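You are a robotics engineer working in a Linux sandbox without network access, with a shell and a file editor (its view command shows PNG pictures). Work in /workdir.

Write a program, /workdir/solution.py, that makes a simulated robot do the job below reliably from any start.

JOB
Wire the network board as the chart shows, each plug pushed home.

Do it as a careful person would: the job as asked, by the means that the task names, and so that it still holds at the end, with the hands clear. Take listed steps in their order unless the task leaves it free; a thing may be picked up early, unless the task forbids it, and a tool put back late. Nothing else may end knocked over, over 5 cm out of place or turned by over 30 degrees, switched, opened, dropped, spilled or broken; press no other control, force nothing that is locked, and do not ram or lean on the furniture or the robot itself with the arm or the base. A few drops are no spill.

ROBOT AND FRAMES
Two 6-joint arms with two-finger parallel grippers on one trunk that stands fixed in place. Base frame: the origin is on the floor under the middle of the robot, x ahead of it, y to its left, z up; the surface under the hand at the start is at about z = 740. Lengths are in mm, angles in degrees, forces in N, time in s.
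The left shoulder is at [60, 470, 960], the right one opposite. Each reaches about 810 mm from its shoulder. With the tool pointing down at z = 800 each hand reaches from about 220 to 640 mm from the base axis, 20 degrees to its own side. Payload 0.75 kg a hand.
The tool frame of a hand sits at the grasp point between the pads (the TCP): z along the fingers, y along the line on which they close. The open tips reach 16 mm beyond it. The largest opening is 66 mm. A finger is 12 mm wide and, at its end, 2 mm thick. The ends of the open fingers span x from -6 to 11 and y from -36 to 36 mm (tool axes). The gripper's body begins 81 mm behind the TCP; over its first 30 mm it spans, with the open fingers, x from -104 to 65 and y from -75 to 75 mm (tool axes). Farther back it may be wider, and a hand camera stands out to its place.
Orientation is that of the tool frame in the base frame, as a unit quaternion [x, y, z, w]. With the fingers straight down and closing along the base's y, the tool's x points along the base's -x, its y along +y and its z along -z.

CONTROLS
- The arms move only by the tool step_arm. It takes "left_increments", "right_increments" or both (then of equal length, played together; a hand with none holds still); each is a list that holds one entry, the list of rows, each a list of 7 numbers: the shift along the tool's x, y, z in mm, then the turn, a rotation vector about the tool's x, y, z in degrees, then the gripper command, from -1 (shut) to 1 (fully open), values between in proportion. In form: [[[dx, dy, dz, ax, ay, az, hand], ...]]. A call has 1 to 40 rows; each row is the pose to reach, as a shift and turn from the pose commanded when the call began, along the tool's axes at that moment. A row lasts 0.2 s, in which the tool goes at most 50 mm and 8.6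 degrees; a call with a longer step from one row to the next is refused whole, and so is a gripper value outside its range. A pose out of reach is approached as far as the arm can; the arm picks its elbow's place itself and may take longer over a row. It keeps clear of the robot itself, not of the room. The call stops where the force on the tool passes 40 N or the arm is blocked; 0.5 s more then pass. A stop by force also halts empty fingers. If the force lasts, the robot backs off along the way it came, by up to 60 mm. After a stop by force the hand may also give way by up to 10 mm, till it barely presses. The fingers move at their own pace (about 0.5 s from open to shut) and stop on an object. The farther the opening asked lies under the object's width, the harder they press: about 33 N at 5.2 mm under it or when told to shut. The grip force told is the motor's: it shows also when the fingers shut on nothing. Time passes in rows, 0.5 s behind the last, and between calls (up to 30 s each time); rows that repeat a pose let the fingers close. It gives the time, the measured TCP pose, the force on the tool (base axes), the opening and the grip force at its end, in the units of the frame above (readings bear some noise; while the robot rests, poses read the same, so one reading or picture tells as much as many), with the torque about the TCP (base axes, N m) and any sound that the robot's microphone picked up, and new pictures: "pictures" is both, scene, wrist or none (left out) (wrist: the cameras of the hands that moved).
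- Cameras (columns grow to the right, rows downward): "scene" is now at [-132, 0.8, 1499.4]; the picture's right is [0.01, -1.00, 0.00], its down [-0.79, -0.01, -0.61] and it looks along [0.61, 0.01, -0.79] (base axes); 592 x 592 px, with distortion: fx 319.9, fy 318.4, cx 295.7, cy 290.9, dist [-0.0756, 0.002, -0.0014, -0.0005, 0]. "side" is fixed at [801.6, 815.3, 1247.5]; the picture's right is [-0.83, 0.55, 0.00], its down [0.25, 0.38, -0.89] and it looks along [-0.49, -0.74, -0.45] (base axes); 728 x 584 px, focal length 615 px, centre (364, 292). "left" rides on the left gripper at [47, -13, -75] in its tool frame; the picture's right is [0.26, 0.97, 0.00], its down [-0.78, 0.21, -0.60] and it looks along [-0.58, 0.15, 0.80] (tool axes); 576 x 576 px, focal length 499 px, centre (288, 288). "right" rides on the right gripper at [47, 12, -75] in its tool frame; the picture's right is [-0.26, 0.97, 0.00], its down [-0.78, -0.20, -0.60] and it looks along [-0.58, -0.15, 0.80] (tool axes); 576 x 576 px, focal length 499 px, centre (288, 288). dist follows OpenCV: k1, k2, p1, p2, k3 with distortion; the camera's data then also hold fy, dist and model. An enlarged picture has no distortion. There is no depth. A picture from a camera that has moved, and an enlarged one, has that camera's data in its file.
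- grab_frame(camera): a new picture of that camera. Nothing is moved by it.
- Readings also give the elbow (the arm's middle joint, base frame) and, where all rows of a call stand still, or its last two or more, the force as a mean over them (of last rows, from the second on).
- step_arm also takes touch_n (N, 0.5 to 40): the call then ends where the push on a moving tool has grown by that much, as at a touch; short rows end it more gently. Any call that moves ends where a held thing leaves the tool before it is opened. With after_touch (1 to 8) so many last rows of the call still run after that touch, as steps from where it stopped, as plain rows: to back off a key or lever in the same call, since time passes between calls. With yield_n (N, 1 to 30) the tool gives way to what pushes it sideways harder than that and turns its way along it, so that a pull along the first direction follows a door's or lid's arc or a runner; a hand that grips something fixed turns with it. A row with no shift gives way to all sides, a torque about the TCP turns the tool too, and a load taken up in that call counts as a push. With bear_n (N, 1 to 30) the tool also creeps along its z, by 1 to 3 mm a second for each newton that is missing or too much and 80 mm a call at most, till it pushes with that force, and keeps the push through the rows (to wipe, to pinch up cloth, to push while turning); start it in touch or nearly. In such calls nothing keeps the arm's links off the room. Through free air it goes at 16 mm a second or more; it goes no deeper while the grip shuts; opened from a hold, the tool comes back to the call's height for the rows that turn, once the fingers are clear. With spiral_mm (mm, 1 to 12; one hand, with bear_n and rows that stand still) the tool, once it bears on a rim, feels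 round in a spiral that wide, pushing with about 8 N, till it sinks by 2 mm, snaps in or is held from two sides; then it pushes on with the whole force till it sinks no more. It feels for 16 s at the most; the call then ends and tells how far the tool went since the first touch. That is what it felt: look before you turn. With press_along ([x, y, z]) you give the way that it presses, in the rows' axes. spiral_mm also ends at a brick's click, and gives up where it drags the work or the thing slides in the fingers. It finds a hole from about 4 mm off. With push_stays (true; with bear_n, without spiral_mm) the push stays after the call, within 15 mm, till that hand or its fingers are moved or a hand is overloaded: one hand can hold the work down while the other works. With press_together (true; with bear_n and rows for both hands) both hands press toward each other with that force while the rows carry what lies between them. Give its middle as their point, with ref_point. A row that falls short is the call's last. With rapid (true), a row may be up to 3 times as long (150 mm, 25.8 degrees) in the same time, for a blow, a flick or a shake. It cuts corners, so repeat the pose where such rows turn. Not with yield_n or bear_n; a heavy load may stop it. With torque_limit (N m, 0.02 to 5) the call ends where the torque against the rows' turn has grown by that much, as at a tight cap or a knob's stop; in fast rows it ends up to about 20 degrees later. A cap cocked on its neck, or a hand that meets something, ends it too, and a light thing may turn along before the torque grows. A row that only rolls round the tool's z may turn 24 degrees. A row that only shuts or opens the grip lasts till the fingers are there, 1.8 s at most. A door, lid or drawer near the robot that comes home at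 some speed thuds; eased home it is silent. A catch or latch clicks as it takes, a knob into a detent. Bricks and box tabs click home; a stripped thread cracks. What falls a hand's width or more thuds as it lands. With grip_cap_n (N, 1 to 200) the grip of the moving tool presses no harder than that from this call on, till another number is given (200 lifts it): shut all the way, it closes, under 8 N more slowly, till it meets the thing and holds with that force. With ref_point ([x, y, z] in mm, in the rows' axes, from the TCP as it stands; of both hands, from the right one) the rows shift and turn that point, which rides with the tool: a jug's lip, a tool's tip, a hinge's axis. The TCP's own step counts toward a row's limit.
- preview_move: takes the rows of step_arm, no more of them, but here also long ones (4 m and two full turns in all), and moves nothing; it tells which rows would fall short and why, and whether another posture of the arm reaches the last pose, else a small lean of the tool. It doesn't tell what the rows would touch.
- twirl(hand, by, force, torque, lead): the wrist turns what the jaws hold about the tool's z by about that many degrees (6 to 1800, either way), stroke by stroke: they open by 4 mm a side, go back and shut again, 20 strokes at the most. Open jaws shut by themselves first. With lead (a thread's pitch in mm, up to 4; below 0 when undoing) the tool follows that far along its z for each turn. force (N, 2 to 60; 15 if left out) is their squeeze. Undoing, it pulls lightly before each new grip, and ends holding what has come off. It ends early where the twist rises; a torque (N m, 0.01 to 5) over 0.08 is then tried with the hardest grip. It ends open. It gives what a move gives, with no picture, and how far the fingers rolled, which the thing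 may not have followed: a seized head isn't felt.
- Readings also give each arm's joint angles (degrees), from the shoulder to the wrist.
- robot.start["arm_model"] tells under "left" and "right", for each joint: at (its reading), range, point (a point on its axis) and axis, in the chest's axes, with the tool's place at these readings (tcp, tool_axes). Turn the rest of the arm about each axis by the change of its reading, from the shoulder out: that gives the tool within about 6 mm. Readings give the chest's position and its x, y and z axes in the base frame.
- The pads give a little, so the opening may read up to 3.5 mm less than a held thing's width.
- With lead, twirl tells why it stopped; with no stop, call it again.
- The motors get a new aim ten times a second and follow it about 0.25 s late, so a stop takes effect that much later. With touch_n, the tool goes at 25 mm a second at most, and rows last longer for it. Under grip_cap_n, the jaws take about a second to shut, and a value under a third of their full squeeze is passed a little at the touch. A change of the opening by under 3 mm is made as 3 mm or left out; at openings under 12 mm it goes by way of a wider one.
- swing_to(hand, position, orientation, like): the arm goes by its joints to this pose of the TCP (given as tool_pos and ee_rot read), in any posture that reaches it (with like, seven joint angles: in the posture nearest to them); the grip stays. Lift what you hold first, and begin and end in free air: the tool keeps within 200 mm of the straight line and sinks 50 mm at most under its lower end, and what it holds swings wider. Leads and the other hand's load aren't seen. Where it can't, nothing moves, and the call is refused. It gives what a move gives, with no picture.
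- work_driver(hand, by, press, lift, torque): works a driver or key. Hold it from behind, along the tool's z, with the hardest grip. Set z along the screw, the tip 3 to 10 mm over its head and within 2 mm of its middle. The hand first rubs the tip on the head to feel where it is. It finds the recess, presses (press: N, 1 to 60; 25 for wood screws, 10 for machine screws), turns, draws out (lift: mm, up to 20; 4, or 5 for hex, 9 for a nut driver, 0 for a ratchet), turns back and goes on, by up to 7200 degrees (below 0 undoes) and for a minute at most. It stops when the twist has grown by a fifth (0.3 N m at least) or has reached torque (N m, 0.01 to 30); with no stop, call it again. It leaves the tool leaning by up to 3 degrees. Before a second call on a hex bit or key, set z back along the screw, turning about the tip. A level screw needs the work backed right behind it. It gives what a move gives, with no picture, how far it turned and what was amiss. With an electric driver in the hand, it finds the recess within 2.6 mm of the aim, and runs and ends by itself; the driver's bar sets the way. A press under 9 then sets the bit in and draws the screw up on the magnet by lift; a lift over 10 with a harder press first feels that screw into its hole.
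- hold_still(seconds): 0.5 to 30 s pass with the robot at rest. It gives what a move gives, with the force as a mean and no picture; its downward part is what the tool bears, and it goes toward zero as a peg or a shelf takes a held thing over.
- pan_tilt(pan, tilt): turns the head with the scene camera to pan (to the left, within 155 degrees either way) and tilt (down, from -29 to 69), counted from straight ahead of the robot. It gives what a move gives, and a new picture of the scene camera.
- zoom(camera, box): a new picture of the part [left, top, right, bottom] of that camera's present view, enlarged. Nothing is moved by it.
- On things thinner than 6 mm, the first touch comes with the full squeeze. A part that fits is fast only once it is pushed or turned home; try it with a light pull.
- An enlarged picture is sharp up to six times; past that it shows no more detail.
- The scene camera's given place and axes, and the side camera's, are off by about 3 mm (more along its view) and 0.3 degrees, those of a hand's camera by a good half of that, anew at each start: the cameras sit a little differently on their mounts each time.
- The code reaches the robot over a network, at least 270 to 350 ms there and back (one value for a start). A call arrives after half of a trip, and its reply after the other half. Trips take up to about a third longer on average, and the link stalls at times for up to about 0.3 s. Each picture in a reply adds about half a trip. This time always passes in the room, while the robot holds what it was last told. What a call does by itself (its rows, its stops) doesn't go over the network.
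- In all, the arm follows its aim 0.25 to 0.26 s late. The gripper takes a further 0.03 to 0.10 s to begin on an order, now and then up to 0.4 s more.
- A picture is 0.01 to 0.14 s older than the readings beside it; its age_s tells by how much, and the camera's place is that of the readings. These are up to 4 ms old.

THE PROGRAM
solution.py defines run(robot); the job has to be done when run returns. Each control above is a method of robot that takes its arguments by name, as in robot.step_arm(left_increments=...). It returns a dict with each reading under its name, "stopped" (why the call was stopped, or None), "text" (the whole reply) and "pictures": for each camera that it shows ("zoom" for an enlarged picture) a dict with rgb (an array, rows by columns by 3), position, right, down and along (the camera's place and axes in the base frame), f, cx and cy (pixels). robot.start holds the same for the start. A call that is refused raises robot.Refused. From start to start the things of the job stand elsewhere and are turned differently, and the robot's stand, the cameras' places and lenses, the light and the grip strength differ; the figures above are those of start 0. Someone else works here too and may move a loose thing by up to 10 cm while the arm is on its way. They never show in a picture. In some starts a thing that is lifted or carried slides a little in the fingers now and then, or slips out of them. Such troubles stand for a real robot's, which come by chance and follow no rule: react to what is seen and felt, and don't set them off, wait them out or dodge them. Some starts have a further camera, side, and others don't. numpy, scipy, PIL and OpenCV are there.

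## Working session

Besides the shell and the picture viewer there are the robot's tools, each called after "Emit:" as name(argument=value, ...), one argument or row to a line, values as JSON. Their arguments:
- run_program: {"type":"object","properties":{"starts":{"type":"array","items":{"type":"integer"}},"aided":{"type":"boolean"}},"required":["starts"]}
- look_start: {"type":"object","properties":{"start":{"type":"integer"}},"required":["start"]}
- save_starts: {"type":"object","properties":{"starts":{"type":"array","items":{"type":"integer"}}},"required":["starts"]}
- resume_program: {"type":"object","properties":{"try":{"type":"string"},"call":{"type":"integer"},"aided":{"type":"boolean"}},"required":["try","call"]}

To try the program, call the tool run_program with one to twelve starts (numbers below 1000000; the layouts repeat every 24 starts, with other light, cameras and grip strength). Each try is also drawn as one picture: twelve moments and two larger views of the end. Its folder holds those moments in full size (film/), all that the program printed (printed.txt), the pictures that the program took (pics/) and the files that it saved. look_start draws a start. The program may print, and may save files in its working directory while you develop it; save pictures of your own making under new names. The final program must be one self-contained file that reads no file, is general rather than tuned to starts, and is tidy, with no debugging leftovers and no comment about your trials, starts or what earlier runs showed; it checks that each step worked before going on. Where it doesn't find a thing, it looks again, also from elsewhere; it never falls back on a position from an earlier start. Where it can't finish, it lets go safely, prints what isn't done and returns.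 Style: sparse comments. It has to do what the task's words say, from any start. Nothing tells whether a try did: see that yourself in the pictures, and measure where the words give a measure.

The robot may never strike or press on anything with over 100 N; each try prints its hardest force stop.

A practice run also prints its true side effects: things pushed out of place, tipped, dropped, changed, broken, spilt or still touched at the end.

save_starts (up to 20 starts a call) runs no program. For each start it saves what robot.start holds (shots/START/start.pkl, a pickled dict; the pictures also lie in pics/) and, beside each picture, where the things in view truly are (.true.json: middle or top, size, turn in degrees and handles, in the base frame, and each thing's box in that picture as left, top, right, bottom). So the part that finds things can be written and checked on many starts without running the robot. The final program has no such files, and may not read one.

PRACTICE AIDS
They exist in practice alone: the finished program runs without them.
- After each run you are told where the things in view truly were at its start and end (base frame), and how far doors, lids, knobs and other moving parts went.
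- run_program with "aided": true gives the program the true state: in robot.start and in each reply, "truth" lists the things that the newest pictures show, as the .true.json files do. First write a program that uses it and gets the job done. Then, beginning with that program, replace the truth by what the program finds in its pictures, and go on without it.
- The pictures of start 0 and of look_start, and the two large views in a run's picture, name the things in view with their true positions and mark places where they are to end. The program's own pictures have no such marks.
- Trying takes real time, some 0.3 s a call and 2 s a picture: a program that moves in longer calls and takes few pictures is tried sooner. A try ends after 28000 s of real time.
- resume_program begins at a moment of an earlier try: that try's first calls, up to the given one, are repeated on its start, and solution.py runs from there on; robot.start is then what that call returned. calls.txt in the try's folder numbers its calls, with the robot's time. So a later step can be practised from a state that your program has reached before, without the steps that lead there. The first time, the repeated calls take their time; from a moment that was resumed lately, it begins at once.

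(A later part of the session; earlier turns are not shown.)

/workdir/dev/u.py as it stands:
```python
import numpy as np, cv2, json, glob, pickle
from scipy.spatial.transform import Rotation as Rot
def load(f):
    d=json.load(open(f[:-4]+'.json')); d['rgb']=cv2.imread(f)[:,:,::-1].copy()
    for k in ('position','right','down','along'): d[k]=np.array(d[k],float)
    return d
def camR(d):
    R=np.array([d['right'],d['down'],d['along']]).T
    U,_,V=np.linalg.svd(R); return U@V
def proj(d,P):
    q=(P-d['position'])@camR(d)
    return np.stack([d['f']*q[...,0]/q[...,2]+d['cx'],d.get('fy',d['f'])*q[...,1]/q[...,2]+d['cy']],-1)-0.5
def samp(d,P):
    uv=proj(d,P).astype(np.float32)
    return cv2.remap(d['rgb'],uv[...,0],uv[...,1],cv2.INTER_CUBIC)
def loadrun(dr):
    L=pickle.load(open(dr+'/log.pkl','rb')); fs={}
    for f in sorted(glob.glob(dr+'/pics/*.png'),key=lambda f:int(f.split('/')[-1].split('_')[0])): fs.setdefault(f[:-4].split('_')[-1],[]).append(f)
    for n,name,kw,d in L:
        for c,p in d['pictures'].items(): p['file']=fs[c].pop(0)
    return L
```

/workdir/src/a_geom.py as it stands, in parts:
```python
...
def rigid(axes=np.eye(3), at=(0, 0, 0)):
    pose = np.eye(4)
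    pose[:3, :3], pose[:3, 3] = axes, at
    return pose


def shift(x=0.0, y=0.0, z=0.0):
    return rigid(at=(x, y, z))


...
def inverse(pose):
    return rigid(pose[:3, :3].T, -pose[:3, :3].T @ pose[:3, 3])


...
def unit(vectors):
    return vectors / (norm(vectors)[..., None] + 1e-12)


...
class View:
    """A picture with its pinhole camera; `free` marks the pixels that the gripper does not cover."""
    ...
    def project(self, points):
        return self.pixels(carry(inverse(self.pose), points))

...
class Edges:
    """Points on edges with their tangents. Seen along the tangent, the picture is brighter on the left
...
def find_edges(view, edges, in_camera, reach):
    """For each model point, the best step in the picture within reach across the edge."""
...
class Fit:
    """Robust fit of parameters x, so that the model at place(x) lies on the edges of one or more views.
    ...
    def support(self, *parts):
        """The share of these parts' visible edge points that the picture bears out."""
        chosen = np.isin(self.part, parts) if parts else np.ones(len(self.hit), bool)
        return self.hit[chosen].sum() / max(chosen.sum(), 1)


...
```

View /workdir/tmp/m.png

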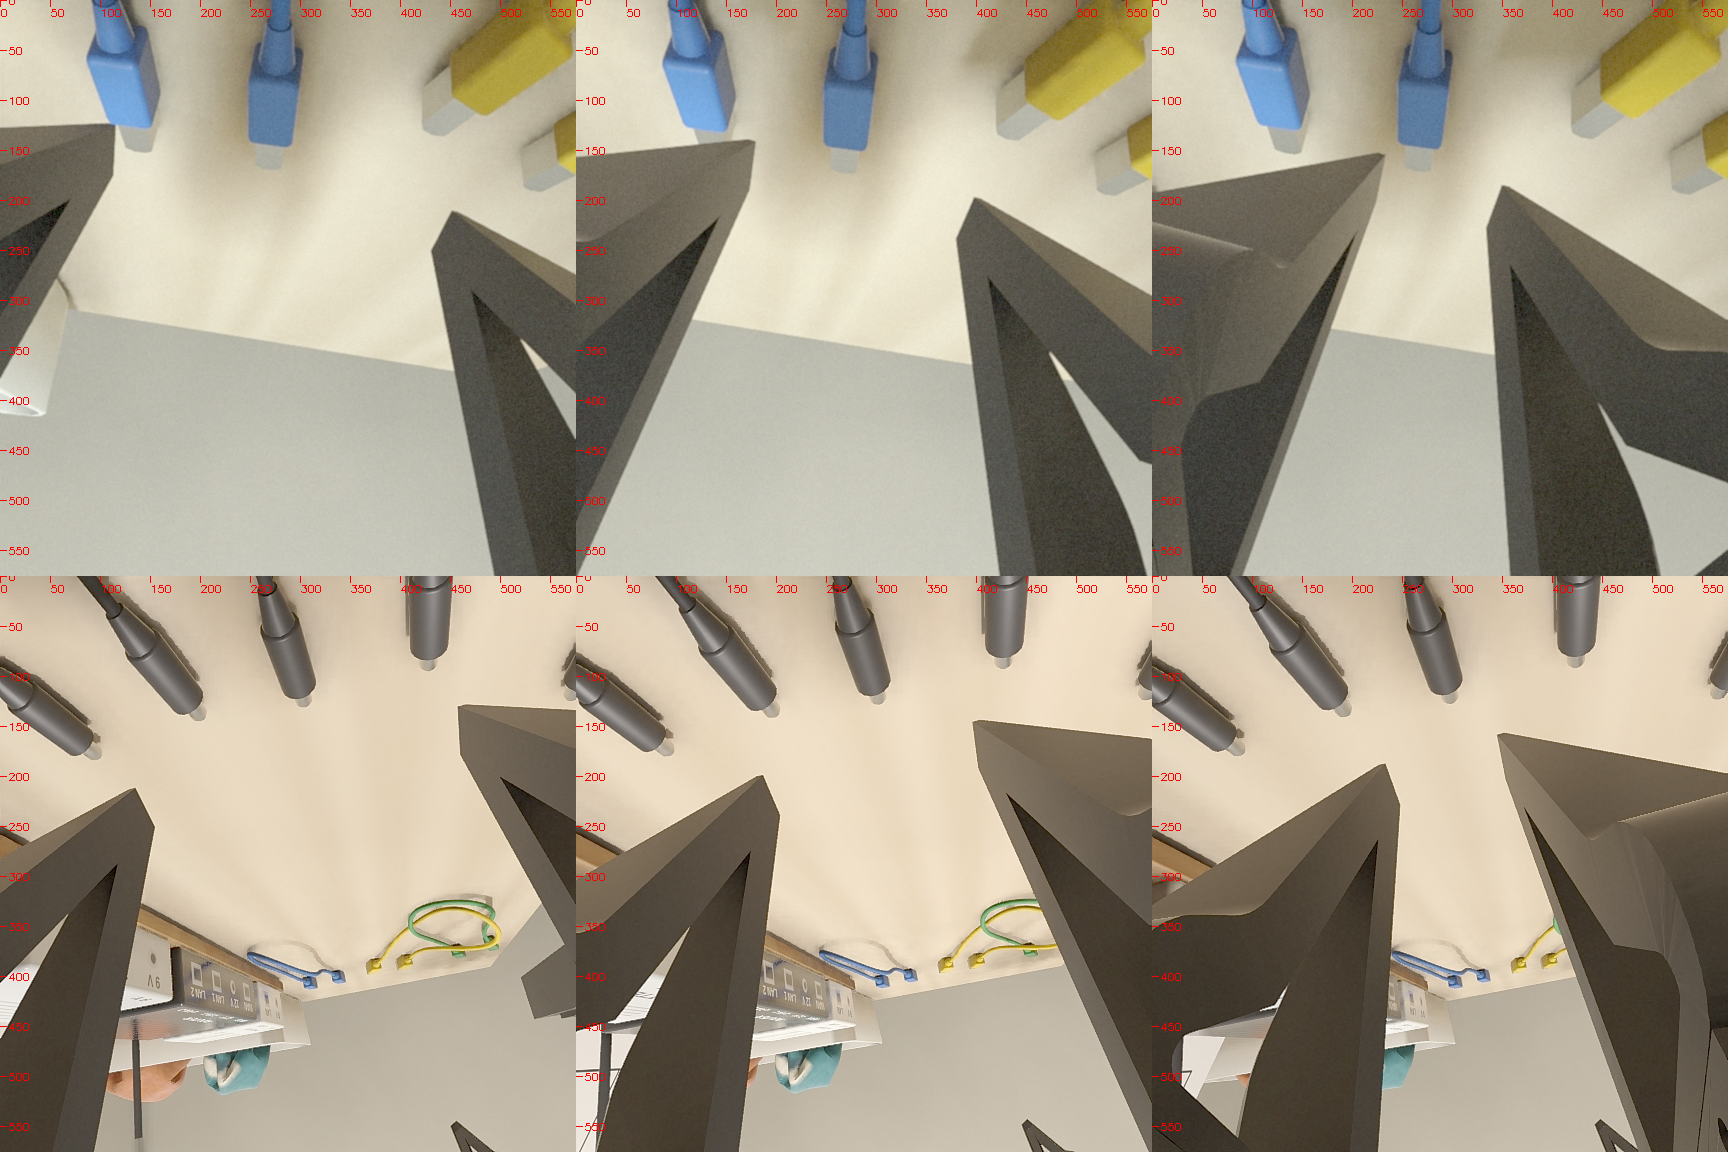

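```bash
cd /workdir; cat > dev/cal5.py <<'E'
import sys; sys.path[:0]=['dev','src']
from u import *
from a_geom import *
np.set_printoptions(suppress=True,linewidth=200,precision=2)
def fm(p,op):
    x0,x1,z0,sx,t,sy,gap=p; E=[]
    for s in(1,-1):
        y=s*(op/2+gap)
        def L(a,b,n,k):
            a,b=np.array(a),np.array(b); E.extend([*(a+(b-a)*u),*unit(b-a),k,1,0] for u in np.linspace(0,1,n+2)[1:-1])
        L((x1,y,z0),(-x0,y,z0),8,s); L((-x0,y,z0),(-x0-sx*35,y,z0-35),15,s); L((x1+sx*25,y+s*(t+sy*25),z0-25),(x1,y+s*t,z0),15,s)
    return Edges(E)
def tool(d,h): return rigid(Rot.from_quat(d[h+'_ee_rot']).as_matrix(),d[h+'_tool_pos'])
G=[]
for dr in ['runs/004_start0']+sorted(glob.glob('runs/005_start*')):
    L=loadrun(dr)
    for h in('left','right'):
        es=[d for n,nm,kw,d in L if h in d['pictures']]
        es=es[-5:-2] if '004' in dr else [es[0],es[4],es[-1]]
        vs=[]
        for d in es:
            v=View(load(d['pictures'][h]['file'])); v.pose=inverse(tool(d,h))@v.pose; v.op=d[h+'_opening']; vs.append(v)
        for v in vs: v.pose=vs[0].pose
        G.append((dr,h,vs))
pts={'left':[[(114,124),(112,176),(0,378),(0,129),(452,211),(432,250),(494,575),(575,273)],[(179,141),(174,190),(0,530),(0,162),(399,198),(380,238),(426,575),(575,308)],[(232,155),(221,203),(80,575),(0,190),(351,186),(334,228),(360,575),(575,321)]],
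'right':[[(135,213),(154,251),(98,575),(0,288),(458,130),(460,178),(575,390),(575,133)],[(186,200),(204,239),(166,575),(0,310),(398,145),(402,192),(575,560),(575,162)],[(233,189),(247,229),(228,575),(0,322),(346,159),(353,203),(490,575),(575,194)]]}
def f0(x):
    x0,x1,z0,sx,t,sy,gap=x[:7]; o=[x[7:]/1.5,[x1-x0,(z0-16)*3,gap*3,t-1.5]]
    for k,(dr,h,vs) in enumerate(G[:2]):
        for v,P in zip(vs,pts[h]):
            for s,Q in((-1,P[:4]),(1,P[4:])):
                y=s*(v.op/2+gap); uv=v.project(np.array([(x1,y,z0),(-x0,y,z0),(-x0-sx*20,y,z0-20),(x1,y+s*t,z0),(x1+sx*20,y+s*(t+sy*20),z0-20)])-x[7+3*k:][:3]); Q=np.array(Q)
                cr=lambda a,b:a[0]*b[1]-a[1]*b[0]
                o+=[(uv[:2]-Q[:2]).ravel(),[cr(unit(uv[2]-uv[1]),Q[2]-uv[1])/3,cr(unit(uv[4]-uv[3]),Q[3]-uv[3])/3]]
    return np.concatenate(o)
r=least_squares(f0,[6,6,16,.2,1.5,.3,0]+[0]*6); print(r.x,r.fun.std()); p=r.x[:7]
X=[]
for it in range(4):
    A=np.diag([0,0,1e4,0,0,0,0.])+1e4*np.outer([1,-1,0,0,0,0,0],[1,-1,0,0,0,0,0]); g=A@(p-[0,0,16,0,0,0,0]); X0=X; X=[]
    for k,(dr,h,vs) in enumerate(G):
        f=Fit(vs,lambda v,T:fm(p,v.op),lambda x:shift(*-x),[2]*3,X0[k] if X0 else None,(25,15,8,4,3,2)); X.append(f.x); Js=[];ms=[]
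        for v in vs:
            at,n,fd,sh=find_edges(v,fm(p,v.op),inverse(v.pose)@f.pose,4); ok=fd&sh
            m=lambda y:((v.project(fm(y[:7],v.op).points-y[7:])-at)*n).sum(1)[ok]
            y=np.r_[p,f.x]; m0=m(y); w=1/(1+m0**2); Js.append(np.stack([(m(y+1e-3*e)-m0)/1e-3 for e in np.eye(10)],1)*w[:,None]); ms.append(m0*w)
        Js=np.vstack(Js); Q=np.linalg.qr(Js[:,7:])[0]; Js=Js[:,:7]-Q@(Q.T@Js[:,:7]); A+=Js.T@Js; g+=Js.T@np.concatenate(ms)
        if it==3: print(dr[-7:],h,f.x,f.support().round(2),end=' | ' if h=='left' else '\n')
    p=p-np.linalg.solve(A,g)
print(p.round(3).tolist(),np.mean(X,0),np.std(X,0))
E
python3 dev/cal5.py
```

```text
[ 4.65  5.48 16.17  0.14  1.3   0.58  0.93 -3.17  1.14  0.27 -0.59 -2.52 -3.67] 3.6441257666196063
_start0 left [ 0.9  -0.55 -3.1 ] 0.04 | _start0 right [-0.95 -2.35 -6.71] 0.22
_start0 left [ 4.38  1.2  -3.1 ] 0.06 | _start0 right [-1.99 -2.13 -6.77] 0.19
_start1 left [-2.11  0.77 -5.78] 0.04 | _start1 right [-1.06  0.62 -5.04] 0.15
start11 left [-2.51  0.07 -5.65] 0.11 | start11 right [-0.06 -1.06 -5.99] 0.19
start12 left [ 6.89  1.94 -6.94] 0.05 | start12 right [ 1.3   2.02 -3.12] 0.06
start14 left [ 0.98 -0.68 -7.85] 0.1 | start14 right [-5.4  -1.6  -5.11] 0.08
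start17 left [-1.14 -1.5  -6.87] 0.05 | start17 right [-3.46 -0.25 -4.75] 0.19
start19 left [ 0.81 -1.52 -5.95] 0.18 | start19 right [-1.57 -0.51 -3.84] 0.15
start21 left [-1.87 -1.48 -7.52] 0.1 | start21 right [ 6.86 -1.56 -1.04] 0.08
start22 left [-4.11  1.54  3.99] 0.07 | start22 right [-2.32 -1.9  -5.74] 0.12
start23 left [-3.15  0.49 -5.43] 0.17 | start23 right [-1.36 -0.32 -5.97] 0.08
_start4 left [-0.76 -0.31 -8.94] 0.07 | _start4 right [ 0.08  0.69 -8.95] 0.11
_start7 left [-2.28 -0.56 -8.28] 0.1 | _start7 right [-3.27 -0.34 -3.31] 0.27
[5.57, 5.57, 16.0, 0.137, -0.901, 0.614, 0.86] [-0.66 -0.36 -5.3 ] [2.92 1.21 2.66]
```

```bash
cd /workdir && ls . dev src runs
```

```text
.:
dev
pics
runs
shots
solution.py
src
start0
tmp

dev:
base0.py
cal1.py
cal2.py
cal3.py
cal4.py
cal5.py
e1.py
e2.py
u.py

runs:
003_start0
004_start0
005_start0
005_start1
005_start11
005_start12
005_start14
005_start17
005_start19
005_start21
005_start22
005_start23
005_start4
005_start7

src:
a_geom.py
```

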